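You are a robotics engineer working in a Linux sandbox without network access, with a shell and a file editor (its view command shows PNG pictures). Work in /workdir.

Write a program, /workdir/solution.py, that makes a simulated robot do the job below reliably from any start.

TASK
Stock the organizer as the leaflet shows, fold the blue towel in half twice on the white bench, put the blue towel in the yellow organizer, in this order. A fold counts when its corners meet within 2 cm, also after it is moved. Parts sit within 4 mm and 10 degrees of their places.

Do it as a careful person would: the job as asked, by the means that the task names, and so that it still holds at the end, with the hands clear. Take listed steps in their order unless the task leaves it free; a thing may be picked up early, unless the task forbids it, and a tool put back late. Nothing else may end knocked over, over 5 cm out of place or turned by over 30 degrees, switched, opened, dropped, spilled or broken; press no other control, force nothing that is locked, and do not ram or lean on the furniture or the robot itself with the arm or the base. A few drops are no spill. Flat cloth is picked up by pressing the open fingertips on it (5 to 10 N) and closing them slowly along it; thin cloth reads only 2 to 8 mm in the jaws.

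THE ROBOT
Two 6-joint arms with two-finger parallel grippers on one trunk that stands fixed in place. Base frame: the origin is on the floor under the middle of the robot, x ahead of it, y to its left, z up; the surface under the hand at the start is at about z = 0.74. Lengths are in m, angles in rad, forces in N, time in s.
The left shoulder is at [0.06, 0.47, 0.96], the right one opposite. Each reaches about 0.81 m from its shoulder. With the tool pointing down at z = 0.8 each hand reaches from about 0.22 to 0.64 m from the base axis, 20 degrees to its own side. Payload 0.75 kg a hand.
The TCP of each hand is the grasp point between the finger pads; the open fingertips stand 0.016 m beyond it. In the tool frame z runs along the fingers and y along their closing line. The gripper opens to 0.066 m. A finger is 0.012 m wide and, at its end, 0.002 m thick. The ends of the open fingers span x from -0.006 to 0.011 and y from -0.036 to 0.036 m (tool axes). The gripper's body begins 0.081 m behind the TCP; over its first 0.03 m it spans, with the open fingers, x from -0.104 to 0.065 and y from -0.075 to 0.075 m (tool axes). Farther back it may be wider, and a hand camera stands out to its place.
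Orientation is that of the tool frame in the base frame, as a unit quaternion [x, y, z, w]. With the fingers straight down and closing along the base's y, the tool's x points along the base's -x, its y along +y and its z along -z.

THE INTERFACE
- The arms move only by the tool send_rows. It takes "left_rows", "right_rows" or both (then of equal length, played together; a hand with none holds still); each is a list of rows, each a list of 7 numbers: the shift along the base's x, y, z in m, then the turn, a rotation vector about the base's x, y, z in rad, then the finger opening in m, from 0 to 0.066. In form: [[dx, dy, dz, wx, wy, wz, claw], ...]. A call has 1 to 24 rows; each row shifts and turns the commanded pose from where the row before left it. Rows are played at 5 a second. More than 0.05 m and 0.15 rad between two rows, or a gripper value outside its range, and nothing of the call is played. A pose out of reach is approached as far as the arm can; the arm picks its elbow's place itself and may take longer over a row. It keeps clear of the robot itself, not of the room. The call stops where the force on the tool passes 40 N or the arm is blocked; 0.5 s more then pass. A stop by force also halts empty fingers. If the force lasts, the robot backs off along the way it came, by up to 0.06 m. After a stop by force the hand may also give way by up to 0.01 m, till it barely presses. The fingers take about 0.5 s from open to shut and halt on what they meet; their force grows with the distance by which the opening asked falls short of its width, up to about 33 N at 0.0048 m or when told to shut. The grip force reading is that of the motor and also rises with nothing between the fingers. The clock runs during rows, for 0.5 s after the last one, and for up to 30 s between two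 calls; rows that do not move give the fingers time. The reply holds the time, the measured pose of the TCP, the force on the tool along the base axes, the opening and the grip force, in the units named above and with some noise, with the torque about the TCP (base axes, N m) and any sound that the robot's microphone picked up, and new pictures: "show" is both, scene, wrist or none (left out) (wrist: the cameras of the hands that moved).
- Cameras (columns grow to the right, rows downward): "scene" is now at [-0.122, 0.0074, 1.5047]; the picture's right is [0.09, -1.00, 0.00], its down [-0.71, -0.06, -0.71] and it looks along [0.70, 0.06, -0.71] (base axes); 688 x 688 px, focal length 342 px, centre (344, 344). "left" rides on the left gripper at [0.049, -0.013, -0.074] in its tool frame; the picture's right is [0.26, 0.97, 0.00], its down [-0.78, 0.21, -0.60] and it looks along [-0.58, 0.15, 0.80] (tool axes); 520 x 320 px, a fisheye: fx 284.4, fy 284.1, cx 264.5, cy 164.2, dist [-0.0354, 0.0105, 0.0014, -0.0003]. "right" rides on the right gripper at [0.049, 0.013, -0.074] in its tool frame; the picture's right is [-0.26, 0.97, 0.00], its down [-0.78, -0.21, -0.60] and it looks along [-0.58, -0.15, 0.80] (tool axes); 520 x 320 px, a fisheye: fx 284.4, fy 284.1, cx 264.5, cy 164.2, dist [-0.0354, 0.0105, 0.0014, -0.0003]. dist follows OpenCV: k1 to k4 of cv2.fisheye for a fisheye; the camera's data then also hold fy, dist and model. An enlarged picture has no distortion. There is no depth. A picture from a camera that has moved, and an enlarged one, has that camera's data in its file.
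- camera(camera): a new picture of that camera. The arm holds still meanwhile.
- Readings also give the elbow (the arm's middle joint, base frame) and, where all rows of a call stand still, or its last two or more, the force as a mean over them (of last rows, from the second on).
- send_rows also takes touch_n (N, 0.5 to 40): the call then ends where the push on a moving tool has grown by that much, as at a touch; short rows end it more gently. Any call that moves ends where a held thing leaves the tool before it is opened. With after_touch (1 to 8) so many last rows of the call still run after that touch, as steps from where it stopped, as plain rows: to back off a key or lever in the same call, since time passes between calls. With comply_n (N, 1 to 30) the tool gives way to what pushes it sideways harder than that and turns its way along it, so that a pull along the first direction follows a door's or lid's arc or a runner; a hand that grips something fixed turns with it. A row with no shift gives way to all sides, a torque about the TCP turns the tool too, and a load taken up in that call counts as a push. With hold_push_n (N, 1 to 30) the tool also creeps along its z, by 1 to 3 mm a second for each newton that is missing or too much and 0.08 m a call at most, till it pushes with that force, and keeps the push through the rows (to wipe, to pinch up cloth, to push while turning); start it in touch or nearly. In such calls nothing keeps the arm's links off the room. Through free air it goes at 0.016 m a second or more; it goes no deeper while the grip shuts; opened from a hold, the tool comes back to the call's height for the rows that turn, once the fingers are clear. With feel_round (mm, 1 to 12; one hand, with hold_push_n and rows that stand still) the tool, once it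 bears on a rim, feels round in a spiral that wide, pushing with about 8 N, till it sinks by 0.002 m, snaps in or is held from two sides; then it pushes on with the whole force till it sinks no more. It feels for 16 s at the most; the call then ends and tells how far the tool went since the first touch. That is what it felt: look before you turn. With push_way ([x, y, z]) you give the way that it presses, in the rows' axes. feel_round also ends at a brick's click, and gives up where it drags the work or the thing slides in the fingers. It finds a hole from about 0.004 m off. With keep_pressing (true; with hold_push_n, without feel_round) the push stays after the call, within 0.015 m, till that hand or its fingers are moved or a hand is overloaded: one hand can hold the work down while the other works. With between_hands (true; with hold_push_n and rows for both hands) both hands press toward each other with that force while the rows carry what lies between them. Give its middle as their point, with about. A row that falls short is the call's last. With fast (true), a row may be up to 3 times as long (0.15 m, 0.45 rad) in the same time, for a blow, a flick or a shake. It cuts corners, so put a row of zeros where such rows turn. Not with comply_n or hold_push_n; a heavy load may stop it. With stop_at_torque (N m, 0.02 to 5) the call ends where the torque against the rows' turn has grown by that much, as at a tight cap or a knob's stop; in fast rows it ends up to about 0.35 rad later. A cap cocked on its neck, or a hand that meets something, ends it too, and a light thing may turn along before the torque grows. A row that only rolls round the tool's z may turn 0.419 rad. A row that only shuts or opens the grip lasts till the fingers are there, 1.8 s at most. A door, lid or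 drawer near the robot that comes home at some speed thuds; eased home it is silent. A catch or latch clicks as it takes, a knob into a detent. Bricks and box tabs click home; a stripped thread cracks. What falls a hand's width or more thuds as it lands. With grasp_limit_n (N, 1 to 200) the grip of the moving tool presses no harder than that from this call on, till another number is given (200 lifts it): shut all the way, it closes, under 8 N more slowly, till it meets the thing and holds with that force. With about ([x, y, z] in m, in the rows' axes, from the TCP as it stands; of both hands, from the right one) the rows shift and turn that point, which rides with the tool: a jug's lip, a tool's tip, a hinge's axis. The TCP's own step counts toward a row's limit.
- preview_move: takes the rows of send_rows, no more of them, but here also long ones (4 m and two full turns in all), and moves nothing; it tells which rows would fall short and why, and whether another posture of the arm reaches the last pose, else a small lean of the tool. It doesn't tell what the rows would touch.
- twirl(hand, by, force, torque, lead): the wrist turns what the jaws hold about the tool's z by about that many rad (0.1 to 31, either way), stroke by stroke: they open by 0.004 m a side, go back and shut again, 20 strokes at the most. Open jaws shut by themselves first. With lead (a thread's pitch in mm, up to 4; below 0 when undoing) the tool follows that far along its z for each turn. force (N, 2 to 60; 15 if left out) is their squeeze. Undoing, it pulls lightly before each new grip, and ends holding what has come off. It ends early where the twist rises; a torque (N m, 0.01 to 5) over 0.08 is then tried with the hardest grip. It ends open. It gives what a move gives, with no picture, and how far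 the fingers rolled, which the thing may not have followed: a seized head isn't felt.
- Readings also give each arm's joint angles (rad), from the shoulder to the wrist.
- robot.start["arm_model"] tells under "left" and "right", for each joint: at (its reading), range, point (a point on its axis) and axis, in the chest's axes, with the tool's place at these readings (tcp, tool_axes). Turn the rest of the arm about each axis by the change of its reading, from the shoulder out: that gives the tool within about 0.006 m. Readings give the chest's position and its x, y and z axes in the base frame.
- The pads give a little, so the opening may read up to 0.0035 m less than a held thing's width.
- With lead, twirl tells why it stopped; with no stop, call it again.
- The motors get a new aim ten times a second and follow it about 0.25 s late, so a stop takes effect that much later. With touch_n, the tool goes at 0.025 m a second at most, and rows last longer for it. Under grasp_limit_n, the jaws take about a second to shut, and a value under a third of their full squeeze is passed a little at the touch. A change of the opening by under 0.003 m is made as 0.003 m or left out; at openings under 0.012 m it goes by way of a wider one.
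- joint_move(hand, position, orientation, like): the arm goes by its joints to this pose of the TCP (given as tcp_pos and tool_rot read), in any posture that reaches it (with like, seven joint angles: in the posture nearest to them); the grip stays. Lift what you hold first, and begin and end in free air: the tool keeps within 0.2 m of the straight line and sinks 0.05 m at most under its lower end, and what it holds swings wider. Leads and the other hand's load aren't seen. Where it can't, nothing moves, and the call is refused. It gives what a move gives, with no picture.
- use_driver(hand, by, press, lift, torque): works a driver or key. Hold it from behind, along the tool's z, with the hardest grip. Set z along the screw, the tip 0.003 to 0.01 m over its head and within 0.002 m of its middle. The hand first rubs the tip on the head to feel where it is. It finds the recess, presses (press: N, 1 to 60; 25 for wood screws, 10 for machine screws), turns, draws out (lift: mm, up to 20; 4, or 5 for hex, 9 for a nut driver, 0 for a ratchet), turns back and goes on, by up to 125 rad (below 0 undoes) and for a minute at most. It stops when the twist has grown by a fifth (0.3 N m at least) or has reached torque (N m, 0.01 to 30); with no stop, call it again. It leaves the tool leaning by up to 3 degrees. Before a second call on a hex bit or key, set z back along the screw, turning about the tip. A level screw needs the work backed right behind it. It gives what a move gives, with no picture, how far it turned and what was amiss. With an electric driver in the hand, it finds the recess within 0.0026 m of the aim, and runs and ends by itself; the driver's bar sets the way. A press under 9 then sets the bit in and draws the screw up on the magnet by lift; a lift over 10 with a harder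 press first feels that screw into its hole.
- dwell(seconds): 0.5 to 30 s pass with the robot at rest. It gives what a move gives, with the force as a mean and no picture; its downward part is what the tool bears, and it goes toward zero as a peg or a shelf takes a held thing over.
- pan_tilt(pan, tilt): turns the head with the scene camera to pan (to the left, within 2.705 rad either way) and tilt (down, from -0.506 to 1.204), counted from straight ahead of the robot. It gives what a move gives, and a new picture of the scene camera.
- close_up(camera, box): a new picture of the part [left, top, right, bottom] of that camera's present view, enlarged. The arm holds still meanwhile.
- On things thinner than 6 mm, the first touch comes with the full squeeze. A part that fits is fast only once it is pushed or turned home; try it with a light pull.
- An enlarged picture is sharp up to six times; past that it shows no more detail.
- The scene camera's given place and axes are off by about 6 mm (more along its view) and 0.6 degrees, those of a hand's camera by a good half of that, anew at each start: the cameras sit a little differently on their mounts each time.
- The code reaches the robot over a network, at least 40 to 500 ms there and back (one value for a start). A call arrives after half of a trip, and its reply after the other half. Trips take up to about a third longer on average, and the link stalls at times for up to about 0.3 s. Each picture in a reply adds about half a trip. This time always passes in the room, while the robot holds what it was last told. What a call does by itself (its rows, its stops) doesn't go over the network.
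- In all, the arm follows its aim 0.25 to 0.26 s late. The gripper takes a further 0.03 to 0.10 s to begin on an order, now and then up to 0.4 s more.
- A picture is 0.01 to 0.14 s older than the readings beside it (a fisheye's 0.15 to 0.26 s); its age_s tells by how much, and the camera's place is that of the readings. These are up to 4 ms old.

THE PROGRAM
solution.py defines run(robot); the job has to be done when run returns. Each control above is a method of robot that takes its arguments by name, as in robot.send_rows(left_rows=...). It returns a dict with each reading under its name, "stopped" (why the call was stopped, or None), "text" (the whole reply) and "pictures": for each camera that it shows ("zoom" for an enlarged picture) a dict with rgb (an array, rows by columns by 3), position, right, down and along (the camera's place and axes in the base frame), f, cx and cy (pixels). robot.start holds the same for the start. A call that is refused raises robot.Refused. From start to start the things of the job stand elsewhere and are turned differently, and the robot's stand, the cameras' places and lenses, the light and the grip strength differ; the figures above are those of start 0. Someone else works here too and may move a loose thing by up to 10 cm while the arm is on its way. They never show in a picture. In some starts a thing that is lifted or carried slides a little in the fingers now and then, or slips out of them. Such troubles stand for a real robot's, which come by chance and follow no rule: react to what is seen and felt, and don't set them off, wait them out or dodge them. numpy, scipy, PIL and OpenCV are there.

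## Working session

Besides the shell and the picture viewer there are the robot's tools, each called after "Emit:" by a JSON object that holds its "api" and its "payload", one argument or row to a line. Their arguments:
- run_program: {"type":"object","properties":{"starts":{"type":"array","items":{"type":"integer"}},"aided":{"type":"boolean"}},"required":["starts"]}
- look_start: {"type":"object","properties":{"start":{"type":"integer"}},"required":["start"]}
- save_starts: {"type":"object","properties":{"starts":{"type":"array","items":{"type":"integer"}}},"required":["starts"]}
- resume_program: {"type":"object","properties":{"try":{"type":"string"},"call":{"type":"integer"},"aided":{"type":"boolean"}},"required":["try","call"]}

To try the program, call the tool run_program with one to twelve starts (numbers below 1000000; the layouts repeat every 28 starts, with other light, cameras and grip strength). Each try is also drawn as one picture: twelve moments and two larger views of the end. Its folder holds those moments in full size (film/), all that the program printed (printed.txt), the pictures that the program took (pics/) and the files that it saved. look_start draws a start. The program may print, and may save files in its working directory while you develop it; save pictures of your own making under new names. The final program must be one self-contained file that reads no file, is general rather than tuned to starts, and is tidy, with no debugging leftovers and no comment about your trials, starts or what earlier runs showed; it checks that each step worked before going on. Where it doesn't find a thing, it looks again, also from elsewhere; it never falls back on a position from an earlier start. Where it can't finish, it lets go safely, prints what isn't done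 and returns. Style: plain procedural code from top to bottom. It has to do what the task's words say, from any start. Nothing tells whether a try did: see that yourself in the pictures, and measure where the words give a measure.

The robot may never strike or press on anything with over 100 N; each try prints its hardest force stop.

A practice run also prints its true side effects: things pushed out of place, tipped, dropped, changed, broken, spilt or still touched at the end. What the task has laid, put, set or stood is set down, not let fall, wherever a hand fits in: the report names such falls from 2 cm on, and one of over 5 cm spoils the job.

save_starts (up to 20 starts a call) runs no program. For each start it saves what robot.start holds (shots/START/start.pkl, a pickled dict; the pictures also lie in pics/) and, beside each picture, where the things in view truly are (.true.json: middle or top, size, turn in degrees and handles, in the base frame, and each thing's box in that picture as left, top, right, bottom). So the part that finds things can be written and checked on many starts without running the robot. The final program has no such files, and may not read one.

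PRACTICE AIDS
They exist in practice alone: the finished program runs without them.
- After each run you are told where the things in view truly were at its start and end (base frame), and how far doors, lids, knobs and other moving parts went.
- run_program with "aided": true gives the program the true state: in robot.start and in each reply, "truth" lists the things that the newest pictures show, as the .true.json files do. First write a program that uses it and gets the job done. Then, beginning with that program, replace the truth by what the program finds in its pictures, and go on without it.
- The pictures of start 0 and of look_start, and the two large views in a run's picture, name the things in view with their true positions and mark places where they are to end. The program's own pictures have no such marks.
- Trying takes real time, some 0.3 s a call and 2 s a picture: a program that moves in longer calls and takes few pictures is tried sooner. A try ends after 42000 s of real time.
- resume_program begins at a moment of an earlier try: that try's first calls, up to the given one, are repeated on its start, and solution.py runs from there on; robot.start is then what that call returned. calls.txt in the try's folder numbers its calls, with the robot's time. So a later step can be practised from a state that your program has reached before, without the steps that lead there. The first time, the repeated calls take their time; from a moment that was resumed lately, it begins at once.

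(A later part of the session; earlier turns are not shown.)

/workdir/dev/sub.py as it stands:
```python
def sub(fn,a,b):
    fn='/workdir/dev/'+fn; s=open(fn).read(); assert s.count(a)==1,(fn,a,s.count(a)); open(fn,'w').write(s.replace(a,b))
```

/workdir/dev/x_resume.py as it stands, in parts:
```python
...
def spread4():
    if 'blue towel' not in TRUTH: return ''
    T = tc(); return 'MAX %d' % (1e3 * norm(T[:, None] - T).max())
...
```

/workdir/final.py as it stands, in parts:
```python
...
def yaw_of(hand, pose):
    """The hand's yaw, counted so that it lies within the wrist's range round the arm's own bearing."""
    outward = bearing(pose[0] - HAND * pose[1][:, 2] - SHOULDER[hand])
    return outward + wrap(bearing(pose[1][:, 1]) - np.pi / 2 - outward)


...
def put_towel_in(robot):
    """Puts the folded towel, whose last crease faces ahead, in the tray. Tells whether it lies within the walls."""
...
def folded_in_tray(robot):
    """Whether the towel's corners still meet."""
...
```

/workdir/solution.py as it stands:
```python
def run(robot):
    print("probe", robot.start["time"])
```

```bash
cd /workdir; cp final.py solution.py; python3 -c "import ast;ast.parse(open('solution.py').read());print('ok')"; grep -n "open(\|\.save\|imwrite\|truth\|pickle" solution.py | head; awk 'length>150{print FILENAME": "FNR": "length}' solution.py; sed -n 1,60p solution.py; tail -130 solution.py
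```

```text
ok
solution.py: 1246: 156
solution.py: 2078: 154
"""Stocks the organizer with the pipe nipples, folds the blue towel in half twice and puts it in the organizer's tray.

The arms and the cameras are first calibrated against each other on the bench's scratches. The nipples are then taken one by
one and lowered into their holes under the hands' cameras. For the towel the organizer is slid aside, and back at the end.
The towel is spread by two corners; for each fold both hands pinch it on its middle line, lift it and lay it down again.
Each fold is measured in the pictures, and the towel is spread anew if its corners don't meet.
"""
import cv2
import numpy as np
from scipy.optimize import least_squares
from scipy.spatial import cKDTree
from scipy.spatial.transform import Rotation

# ---------------------------------------------------------------- the robot and the bench

BENCH = 0.74
SHOULDER = {'left': np.array([0.06, 0.47, 0.96]), 'right': np.array([0.06, -0.47, 0.96])}
SIDE = {'left': 1, 'right': -1}
UPPER_ARM, BEND, FOREARM, HAND = np.hypot(0.0595, 0.3), np.arctan2(0.0595, 0.3), 0.3, 0.1998
REACH = 0.59                 # the farthest that the wrist is sent from the shoulder
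TIP = 0.016                  # the fingertips beyond the TCP
OPEN = 0.066
DOWN = np.diag([-1.0, 1.0, -1.0])
UP = np.array([0.0, 0.0, 1.0])

# What is known of each arm (readings, friction state, calibration) and of the scene camera.
ARM = {hand: {'slack': np.zeros(6), 'grip': OPEN, 'error': np.zeros(14)} for hand in SHOULDER}
SCENE = {'error': np.zeros(6)}
CLOCK = {'time': 0.0}


class GiveUp(Exception):
    """A step can't be finished."""


# ---------------------------------------------------------------- geometry

def rot(vector):
    return Rotation.from_rotvec(vector).as_matrix()


def rot_y(angle):
    return rot(np.multiply.outer(angle, [0, 1, 0]).reshape(-1, 3)).reshape(np.shape(angle) + (3, 3))


def rot_z(angle):
    return rot(np.multiply.outer(angle, [0, 0, 1]).reshape(-1, 3)).reshape(np.shape(angle) + (3, 3))


def norm(vectors):
    return np.linalg.norm(vectors, axis=-1)


def unit(vectors):
    return vectors / np.maximum(norm(vectors), 1e-12)[..., None]


def wrap(angle):
    return (angle + np.pi) % (2 * np.pi) - np.pi

    grip = None if beyond is None else crease_grip(point + beyond * way, front, bite, roll)
    return grip is not None and close_on_cloth(robot, {'right': grip}, 8, 0.006, GENTLY)


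def draw_into_tray(robot, depth):
    """Draws the held towel, which is so deep, over the wall into the tray and lets go."""
    (entry, half), tray = tray_entry(), on_organizer(TRAY + [0.012, 0], 0)[:2]
    end = min(depth / 2 - 0.02, half - 0.05)
    stations = ((-half - 0.027, 0.8), (-0.05, 0.8), (end, 0.78), (end, FLOOR + 0.014))
    lead_cloth(robot, {'right': [[*tips('right')[:2], 0.785, ARM['right']['yaw']]]
                       + [[*(tray + along * heading(entry)), z, entry + np.pi / 2] for along, z in stations]}, 0.012)
    let_go(robot, ['right'], 0.036)
    TOWEL.update(middle=tray, loose=entry + 3 * np.pi / 4)


def beyond_tray(outline):
    """How far the outline reaches over the tray's walls."""
    return (np.abs(in_organizer(outline) - TRAY) - HALF_TRAY).max()


def put_towel_in(robot):
    """Puts the folded towel, whose last crease faces ahead, in the tray. Tells whether it lies within the walls."""
    front, outline = 0, look_at_towel(robot)
    for bite, roll in ((0.02, 0.2), (0.024, 0.12), (0.028, 0.06), (0.028, 0.02)) * 2:
        (entry, half), tray, middle = tray_entry(), on_organizer(TRAY, 0)[:2], box_of(outline)[0]
        if beyond_tray(outline) < 0.018:
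            return True
        if beyond_tray(middle[None]) < -0.03:
            shove(robot, middle, tray, 0, FLOOR + 0.002)
        else:
            if organizer_gap(outline).min() > -0.02:
                place = tray - (half + 0.125) * heading(entry)
                while crease_grip(place + 0.11 * heading(entry) + [0.02, 0.02], entry) is None and place[0] > 0.4:
                    place = place - [0.01, 0]
                outline, front = turn_to(robot, outline, front, entry, place)
                TOWEL['loose'] = front + 3 * np.pi / 4
            front += wrap(4 * (box_of(outline)[3] - front)) / 4
            if take_crease(robot, outline, front, bite, roll):
                draw_into_tray(robot, np.ptp(outline @ heading(front)))
        outline = look_at_towel(robot)
    return beyond_tray(outline) < 0.018


def folded_in_tray(robot):
    """Whether the towel's corners still meet."""
    outline = look_at_towel(robot)
    corners = fit_sides(outline)[0]
    if corners is None or not 0.85 < 4 * area_of(outline) / (SHORT * LONG) < 1.2:
        return False
    return norm(spread_at(robot, corners, np.argmax(corners @ heading(TOWEL['loose'])), FLOOR + 0.002)) < 0.0175


# ---------------------------------------------------------------- the job

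def get_ready(robot):
    """Calibrates, learns the bench's colour and finds its edges. Returns the right hand's views of it."""
    cameras = calibrate(robot)
    follow(robot, {hand: line(hand, tcp(hand), (tcp(hand)[0] + 0.1 * UP, tool(0)), 0.045) for hand in ARM})
    follow(robot, {hand: line(hand, tcp(hand), parked(hand), 0.045) for hand in ARM})
    WHITE.update(scene=white_of(SCENE['bench']), left=white_of(cameras['left']), right=white_of(cameras['right']))
    find_bench([read_view(camera, 'scene') for camera in SCENE['bench']])
    fingers = cv2.dilate(ARM['right']['fingers'].astype(np.uint8), np.ones((5, 5)))
    return [read_view(camera, 'right', fingers) for camera in cameras['right']]


def map_obstacles(robot):
    """Notes where the organizer stands now, and what the hands have to keep clear of while they handle the towel."""
    find_organizer_again(robot, ORGANIZER['pose'][:2])
    TOP['towel'] = False
    TOP['heights'] = widened(height_map(), 0.012)


def stow_towel(robot):
    """Folds the towel and puts it in the tray, and once more if it comes apart on the way. Tells whether it lies there folded."""
    map_obstacles(robot)
    while fold_towel(robot):
        map_obstacles(robot)
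        inside = put_towel_in(robot)
        good = inside and folded_in_tray(robot)
        if good:
            return True
    return False


def let_go_safely(robot):
    """Lowers what the hands hold till it is borne, opens them and raises them."""
    set_towel_down(robot)
    for hand, arm in ARM.items():
        if arm['grip'] == 0 and arm['width'] > 0.0008:
            position, axes = tcp(hand)
            move(robot, hand, at(position, min(position[2], WALL + TIP)), axes, 0.02, touch_n=12)
        if arm['grip'] < OPEN:
            hold_still(robot, hand, [min(arm['width'] + 0.015, OPEN)] * 2)
        if tcp(hand)[0][2] < BENCH + 0.15:
            lift(robot, hand, 0.1, 0.02)
    for nipple in in_state('held'):
        nipple['state'] = 'lost'


def persevere(robot, step, *arguments):
    """Carries out a step, and after a trouble lets go and begins it anew. Returns its result, or None."""
    for _ in range(3):
        try:
            return step(robot, *arguments)
        except (GiveUp, robot.Refused, ValueError, IndexError) as trouble:
            print(f'Trouble in {step.__name__}: {trouble}')
            let_go_safely(robot)
    return None


def last_look(robot):
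    """Takes the hands clear and sees whether the nipples still stand in their holes."""
    check_nipples(robot, look_over_bench(robot), 0.008)


def run(robot):
    note(robot.start)
    stowed, in_place, way_back = False, True, []
    hand_views = persevere(robot, get_ready)
    if hand_views is not None:
        persevere(robot, stock_organizer, hand_views)
    if 'pose' in ORGANIZER:
        persevere(robot, make_room, way_back)
        stowed = persevere(robot, stow_towel)
        in_place = persevere(robot, slide_back, way_back)
        persevere(robot, last_look)
    undone = [f'the {nipple["name"]} is not in its hole' for nipple in NIPPLES if nipple['state'] != 'seated']
    undone += ['the towel does not lie folded in the organizer'] * (not stowed)
    undone += ['the organizer is not back in its place'] * (not in_place)
    print('Not done: ' + '; '.join(undone) + '.' if undone else 'Done.')
```

```bash
cd /workdir; for r in 116 117 118 119 120 121 122 123 124 125; do n=$(ls -d runs/${r}_* 2>/dev/null | wc -l); [ $n -gt 0 ] && echo "$r n=$n $(for d in runs/${r}_*; do tail -1 $d/calls.txt | cut -c1-24; done | tr '\n' '|')"; done
```

```text
116 n=12 368 650.8 s close_up|438 719.4 s close_up|412 727.4 s close_up|359 609.7 s close_up|302 429.9 s close_up|468 713.1 s close_up|459 646.8 s close_up|364 528.3 s close_up|329 515.0 s close_up|440 707.5 s close_up|460 715.4 s close_up|373 491.0 s close_up|
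117 n=12 501 909.0 s pan_tilt|425 913.1 s pan_tilt|517 978.4 s pan_tilt|531 978.9 s pan_tilt|518 978.0 s pan_tilt|523 981.3 s pan_tilt|453 891.1 s pan_tilt|512 912.3 s pan_tilt|398 869.3 s pan_tilt|433 911.1 s pan_tilt|478 890.2 s pan_tilt|486 908.8 s pan_tilt|
118 n=12 523 912.9 s pan_tilt|464 793.5 s pan_tilt|420 911.4 s pan_tilt|506 911.0 s pan_tilt|544 974.8 s pan_tilt|534 982.7 s pan_tilt|484 911.5 s pan_tilt|472 911.6 s pan_tilt|518 979.2 s pan_tilt|558 963.5 s pan_tilt|452 910.1 s pan_tilt|431 912.6 s pan_tilt|
119 n=12 484 911.4 s pan_tilt|447 910.7 s pan_tilt|435 911.2 s pan_tilt|470 908.5 s pan_tilt|474 910.1 s pan_tilt|464 913.2 s pan_tilt|487 911.6 s pan_tilt|438 910.1 s pan_tilt|404 910.3 s pan_tilt|465 914.0 s pan_tilt|433 915.8 s pan_tilt|447 927.4 s pan_tilt|
120 n=12 
121 n=12 
122 n=12 523 1029.3 s pan_tilt|610 1261.2 s pan_tilt|507 1108.2 s pan_tilt|649 1261.6 s pan_tilt|712 1265.4 s pan_tilt|655 1259.1 s pan_tilt|598 1159.0 s pan_tilt|652 1264.1 s pan_tilt|642 1264.8 s pan_tilt|611 1261.1 s pan_tilt|654 1260.3 s pan_tilt|618 1264.1 s pan_tilt|
123 n=12 650 1259.7 s pan_tilt|624 1262.9 s pan_tilt|603 1199.0 s pan_tilt|677 1261.6 s pan_tilt|714 1260.8 s pan_tilt|673 1259.8 s pan_tilt|655 1260.0 s pan_tilt|693 1261.7 s pan_tilt|660 1290.8 s pan_tilt|608 1260.5 s pan_tilt|598 1137.2 s pan_tilt|606 1260.2 s pan_tilt|
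124 n=12 588 1114.3 s pan_tilt|640 1114.5 s pan_tilt|595 1110.0 s pan_tilt|582 1109.7 s pan_tilt|623 1112.8 s pan_tilt|592 1111.5 s pan_tilt|567 1113.2 s pan_tilt|596 1111.3 s pan_tilt|632 1112.7 s pan_tilt|507 978.6 s pan_tilt|538 1111.8 s pan_tilt|633 1111.0 s pan_tilt|
125 n=12 702 1260.1 s pan_tilt|718 1262.6 s pan_tilt|728 1262.7 s pan_tilt|724 1262.0 s pan_tilt|682 1263.9 s pan_tilt|677 1260.8 s pan_tilt|583 1263.0 s pan_tilt|698 1264.2 s pan_tilt|651 1260.0 s pan_tilt|705 1258.4 s pan_tilt|734 1258.6 s pan_tilt|616 1260.8 s pan_tilt|tail: cannot open 'runs/120_start10/calls.txt' for reading: No such file or directory
tail: cannot open 'runs/120_start11/calls.txt' for reading: No such file or directory
tail: cannot open 'runs/120_start12/calls.txt' for reading: No such file or directory
tail: cannot open 'runs/120_start14/calls.txt' for reading: No such file or directory
tail: cannot open 'runs/120_start2/calls.txt' for reading: No such file or directory
tail: cannot open 'runs/120_start20/calls.txt' for reading: No such file or directory
tail: cannot open 'runs/120_start21/calls.txt' for reading: No such file or directory
tail: cannot open 'runs/120_start24/calls.txt' for reading: No such file or directory
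tail: cannot open 'runs/120_start3/calls.txt' for reading: No such file or directory
tail: cannot open 'runs/120_start5/calls.txt' for reading: No such file or directory
tail: cannot open 'runs/120_start6/calls.txt' for reading: No such file or directory
tail: cannot open 'runs/120_start7/calls.txt' for reading: No such file or directory
tail: cannot open 'runs/121_start118/calls.txt' for reading: No such file or directory
tail: cannot open 'runs/121_start149/calls.txt' for reading: No such file or directory
tail: cannot open 'runs/121_start189/calls.txt' for reading: No such file or directory
tail: cannot open 'runs/121_start220/calls.txt' for reading: No such file or directory
tail: cannot open 'runs/121_start231/calls.txt' for reading: No such file or directory
tail: cannot open 'runs/121_start263/calls.txt' for reading: No such file or directory
tail: cannot open 'runs/121_start300/calls.txt' for reading: No such file or directory
tail: cannot open 'runs/121_start309/calls.txt' for reading: No such file or directory
tail: cannot open 'runs/121_start340/calls.txt' for reading: No such file or directory
tail: cannot open 'runs/121_start379/calls.txt' for reading: No such file or directory
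tail: cannot open 'runs/121_start409/calls.txt' for reading: No such file or directory
tail: cannot open 'runs/121_start446/calls.txt' for reading: No such file or directory
```

```bash
cd /workdir; sed -n '1246p;2078p' solution.py; grep -n "NUDGES =" -A1 dev/p3_stock.py; grep -n "choices = " -A1 dev/p5_towel.py dev/p6_fold.py; grep -n "def stow_towel" -A16 dev/p7_main.py; df -h /workdir | tail -1; du -sh runs
```

```text
NUDGES = 0.001 * np.array([(0, 0), (0, 0), (-1.3, 0), (0, 1.3), (0, -1.3), (1.3, 0), (0, 0), (-1.5, 1.5), (-1.5, -1.5), (1.5, 1.5), (1.5, -1.5), (-2.6, 0)])
                - 0.01 * max(effort('right', pose) for pose in right) - 0.002 * (abs(yaw_of('left', left[0])) + abs(yaw_of('right', right[0]) - 1)), a, b)
361:NUDGES = 0.001 * np.array([(0, 0), (0, 0), (-1.3, 0), (0, 1.3), (0, -1.3), (1.3, 0), (0, 0), (-1.5, 1.5), (-1.5, -1.5), (1.5, 1.5), (1.5, -1.5), (-2.6, 0)])
362-
dev/p5_towel.py:515:    choices = [(min(min(map(hands_gap, left, right)), 0.06) - 0.01 * max(effort('left', pose) for pose in left)
dev/p5_towel.py-516-                - 0.01 * max(effort('right', pose) for pose in right) - 0.002 * (abs(yaw_of('left', left[0])) + abs(yaw_of('right', right[0]) - 1)), a, b)
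23:def stow_towel(robot):
24-    """Folds the towel and puts it in the tray, and once more if it comes apart on the way. Tells whether it lies there folded."""
25-    map_obstacles(robot)
26-    while fold_towel(robot):
27-        map_obstacles(robot)
28-        inside = put_towel_in(robot)
29-        good = inside and folded_in_tray(robot)
30-        log('IN', inside, good, spread4())
31-        if good:
32-            return True
33-    return False
34-
35-
36-def let_go_safely(robot):
37-    """Lowers what the hands hold till it is borne, opens them and raises them."""
38-    set_towel_down(robot)
39-    for hand, arm in ARM.items():
/dev/vda        252G   22G   60G  27% /
19G	runs
```

```bash
cd /workdir/dev; PYTHONPATH=. python3 - <<'EOF'
from sub import sub
sub('p3_stock.py', "(1.3, 0), (0, 0), (-1.5, 1.5), (-1.5, -1.5), (1.5, 1.5), (1.5, -1.5), (-2.6, 0)])", "(1.3, 0), (0, 0),\n                           (-1.5, 1.5), (-1.5, -1.5), (1.5, 1.5), (1.5, -1.5), (-2.6, 0)])")
sub('p5_towel.py', "for pose in right) - 0.002 * (abs(yaw_of('left', left[0]))", "for pose in right)\n                - 0.002 * (abs(yaw_of('left', left[0]))")
sub('p7_main.py', """        inside = put_towel_in(robot)
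        good = inside and folded_in_tray(robot)
        log('IN', inside, good, spread4())
        if good:
""", """        if put_towel_in(robot) and folded_in_tray(robot):
""")
EOF
cd /workdir; cp final.py /tmp/final_prev.py; python3 dev/strip.py; diff /tmp/final_prev.py final.py; cp final.py solution.py; python3 -c "import solution; print('import ok')"; md5sum solution.py; bash dev/sum.sh 125 2>/dev/null | cut -c1-200 | head -40
```

```text
unused: []
2834 lines; 15 over 140
1246c1246,1247
< NUDGES = 0.001 * np.array([(0, 0), (0, 0), (-1.3, 0), (0, 1.3), (0, -1.3), (1.3, 0), (0, 0), (-1.5, 1.5), (-1.5, -1.5), (1.5, 1.5), (1.5, -1.5), (-2.6, 0)])
---
> NUDGES = 0.001 * np.array([(0, 0), (0, 0), (-1.3, 0), (0, 1.3), (0, -1.3), (1.3, 0), (0, 0),
>                            (-1.5, 1.5), (-1.5, -1.5), (1.5, 1.5), (1.5, -1.5), (-2.6, 0)])
2078c2079,2080
<                 - 0.01 * max(effort('right', pose) for pose in right) - 0.002 * (abs(yaw_of('left', left[0])) + abs(yaw_of('right', right[0]) - 1)), a, b)
---
>                 - 0.01 * max(effort('right', pose) for pose in right)
>                 - 0.002 * (abs(yaw_of('left', left[0])) + abs(yaw_of('right', right[0]) - 1)), a, b)
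2782,2784c2784
<         inside = put_towel_in(robot)
<         good = inside and folded_in_tray(robot)
<         if good:
---
>         if put_towel_in(robot) and folded_in_tray(robot):
import ok
20a94d25cf5a5134e072850975df479e  solution.py
== 5
0:drag0.00@26 1:pair0.45@54 3:next@179 4:laid@214 6:next@284 7:laid@315 8:pair0.60@325 10:next@438 11:laid@470 12:pair0.61@488 13:laid@536 14:next@566 15:laid@596 18:next@669 19:laid@698 21:next@762 2
== 6
0:drag0.00@27 1:pair0.30@64 2:laid@115 3:next@152 4:laid@182 5:pull0.00@206 6:fold@210 L1-/[11] [F1 True] seed0.0496] seed0.0042] L2-/11 [F2 12 True] 10:staged@363 [IN True True 9] 12:hang0.00@399 14:
== 10
0:drag0.00@24 1:pair0.57@62 2:laid@109 3:next@119 4:laid@152 5:fold@167 L1-/[7] [F1 True] seed0.0497] seed0.0043] L2-/8 [F2 9 True] 9:staged@289 [IN True False 11] 11:hang0.00@316 13:next@377 15:next@
== 14
0:drag0.00@36 1:pair0.45@68 2:laid@114 3:next@143 5:next@234 7:next@322 8:laid@349 9:fold@365 L1-/[11] [F1 True] seed0.0493] seed0.0493] 12:pair0.22@461 13:laid@501 14:pair0.96@513 15:laid@560 16:fold
== 16
0:drag0.00@24 1:pair0.41@56 3:next@176 5:next@262 6:laid@296 7:next@306 8:laid@335 11:hang0.00@435 13:next@503 15:next@600 16:laid@634 17:pair0.75@649 18:laid@695 19:next@706 20:laid@742 21:fold@757 L
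== 18
0:drag0.00@48 1:pair0.34@85 2:laid@131 3:next@140 4:laid@172 5:fold@182 L1-/[9] [F1 True] seed0.0502] seed0.0502] 8:pair0.55@274 9:laid@320 10:fold@332 L1-/[4] [F1 True] seed0.0496] seed0.005] L2-/10 
== 19
0:drag0.00@38 1:pair0.46@74 2:laid@131 3:fold@142 L1-/[9] [F1 True] seed0.0499] seed0.0023] seed0.0039] L2-/151 [F2 151 False] 7:hang0.00@274 10:next@413 11:laid@446 13:next@512 14:laid@546 18:hang0.1
== 20
0:drag0.00@25 1:pair0.21@58 3:next@172 4:laid@205 5:next@216 8:next@365 9:laid@398 11:hang0.04@455 16:next@626 17:laid@659 18:fold@669 L1-/[9] [F1 True] seed0.0506] seed0.003] L2-/47 [F2 45 False] 22:
== 22
0:drag0.00@29 1:pair0.48@63 2:laid@124 3:next@136 4:laid@204 5:pair0.85@220 6:laid@269 7:next@282 8:laid@321 9:pair0.75@336 10:laid@390 11:next@404 13:next@527 15:next@638 16:laid@678 17:fold@694 L1-/
== 23
0:drag0.09@38 1:drag0.11@73 2:drag0.00@111 3:pair0.32@140 4:laid@187 5:pair0.27@198 6:laid@242 7:next@253 8:laid@286 9:fold@297 L1-/[15] [F1 False] 11:hang0.36@335 13:next@397 14:laid@438 16:next@498 
== 25
0:drag0.00@26 1:pair0.32@59 2:laid@124 3:fold@138 L1-/[8] [F1 True] seed0.0505] seed0.0048] 7:next@311 8:laid@341 11:next@455 12:laid@490 14:next@565 15:laid@600 16:pull0.20@622 17:fold@628 L1-/[21] [
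== 27
0:drag0.00@36 1:pair0.30@63 2:laid@110 4:next@175 5:laid@226 6:fold@237 L1-/[17] [F1 True] seed0.05] seed0.0032] L2-/10 [F2 13 True] 10:staged@359 [IN True True 9] 12:hang0.00@386 14:hang0.00@418 16:h
```

Emit:
{"api": "run_program", "payload": {
  "starts": [1026]
}}

```text
start 1026: the program ran to its end; ended at 878 s after 542 calls; force stops 1, the hardest at 40 N; side effects: none; picture: runs/128_start1026/film.png
truly, at the start (base frame, m): yellow organizer middle [0.473, -0.006, 0.755], turned -77.0 degrees; brass pipe nipple middle [0.425, -0.471, 0.759], turned -41.0 degrees; brass pipe nipple middle [0.305, -0.456, 0.765], turned -99.0 degrees; brass pipe nipple middle [0.327, -0.288, 0.772], turned -2.0 degrees; brass pipe nipple middle [0.551, -0.246, 0.778], turned -103.0 degrees; brass pipe nipple middle [0.59, -0.306, 0.784], turned -84.0 degrees; brass pipe nipple middle [0.398, -0.295, 0.791], turned -104.0 degrees; black pipe nipple middle [0.475, -0.267, 0.759], turned 63.0 degrees; black pipe nipple middle [0.347, -0.334, 0.765], turned -50.0 degrees; black pipe nipple middle [0.344, -0.236, 0.772], turned 11.0 degrees; black pipe nipple middle [0.541, -0.339, 0.778], turned 36.0 degrees; black pipe nipple middle [0.356, -0.396, 0.784], turned 77.0 degrees; black pipe nipple middle [0.694, -0.411, 0.791], turned 104.0 degrees; blue towel middle [0.487, 0.256, 0.759], its own corners [[0.459, 0.253, 0.741], [0.426, 0.177, 0.766], [0.44, 0.199, 0.778], [0.569, 0.379, 0.741]], 27% lying open; white bench top [0.595, 0.115, 0.74], turned -90.0 degrees; yellow organizer top [0.526, 0.006, 0.744], turned -77.0 degrees
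truly, at the end (base frame, m): yellow organizer middle [0.481, -0.019, 0.755], turned -78.0 degrees; brass pipe nipple middle [0.329, 0.05, 0.763], turned 14.0 degrees; brass pipe nipple middle [0.337, 0.01, 0.769], turned -16.0 degrees; brass pipe nipple middle [0.345, -0.028, 0.776], turned -3.0 degrees; brass pipe nipple middle [0.354, -0.067, 0.782], turned -45.0 degrees; brass pipe nipple middle [0.365, -0.106, 0.788], turned -16.0 degrees; brass pipe nipple middle [0.373, -0.145, 0.795], turned -50.0 degrees; black pipe nipple middle [0.382, 0.061, 0.763], turned 90.0 degrees; black pipe nipple middle [0.391, 0.022, 0.769], turned -59.0 degrees; black pipe nipple middle [0.397, -0.018, 0.776], turned 31.0 degrees; black pipe nipple middle [0.406, -0.056, 0.782], turned 88.0 degrees; black pipe nipple middle [0.416, -0.095, 0.788], turned 134.0 degrees; black pipe nipple middle [0.424, -0.134, 0.795], turned -174.0 degrees; blue towel middle [0.536, -0.01, 0.748], its own corners [[0.601, 0.071, 0.747], [0.597, 0.074, 0.747], [0.6, 0.072, 0.748], [0.603, 0.069, 0.745]], 27% lying open; white bench top [0.595, 0.115, 0.74], turned -90.0 degrees; yellow organizer top [0.534, -0.007, 0.744], turned -78.0 degrees
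Done.
```

```bash
cd /workdir; ls runs/128_start1026; ls runs/128_start1026/film; du -sh runs/128_start1026
```

```text
calls.txt
film
film.png
pics
printed.txt
solution.py
00_0s.png
01_35s.png
02_60s.png
03_102s.png
04_157s.png
05_216s.png
06_269s.png
07_377s.png
08_525s.png
09_683s.png
10_760s.png
11_878s.png
47M	runs/128_start1026
```

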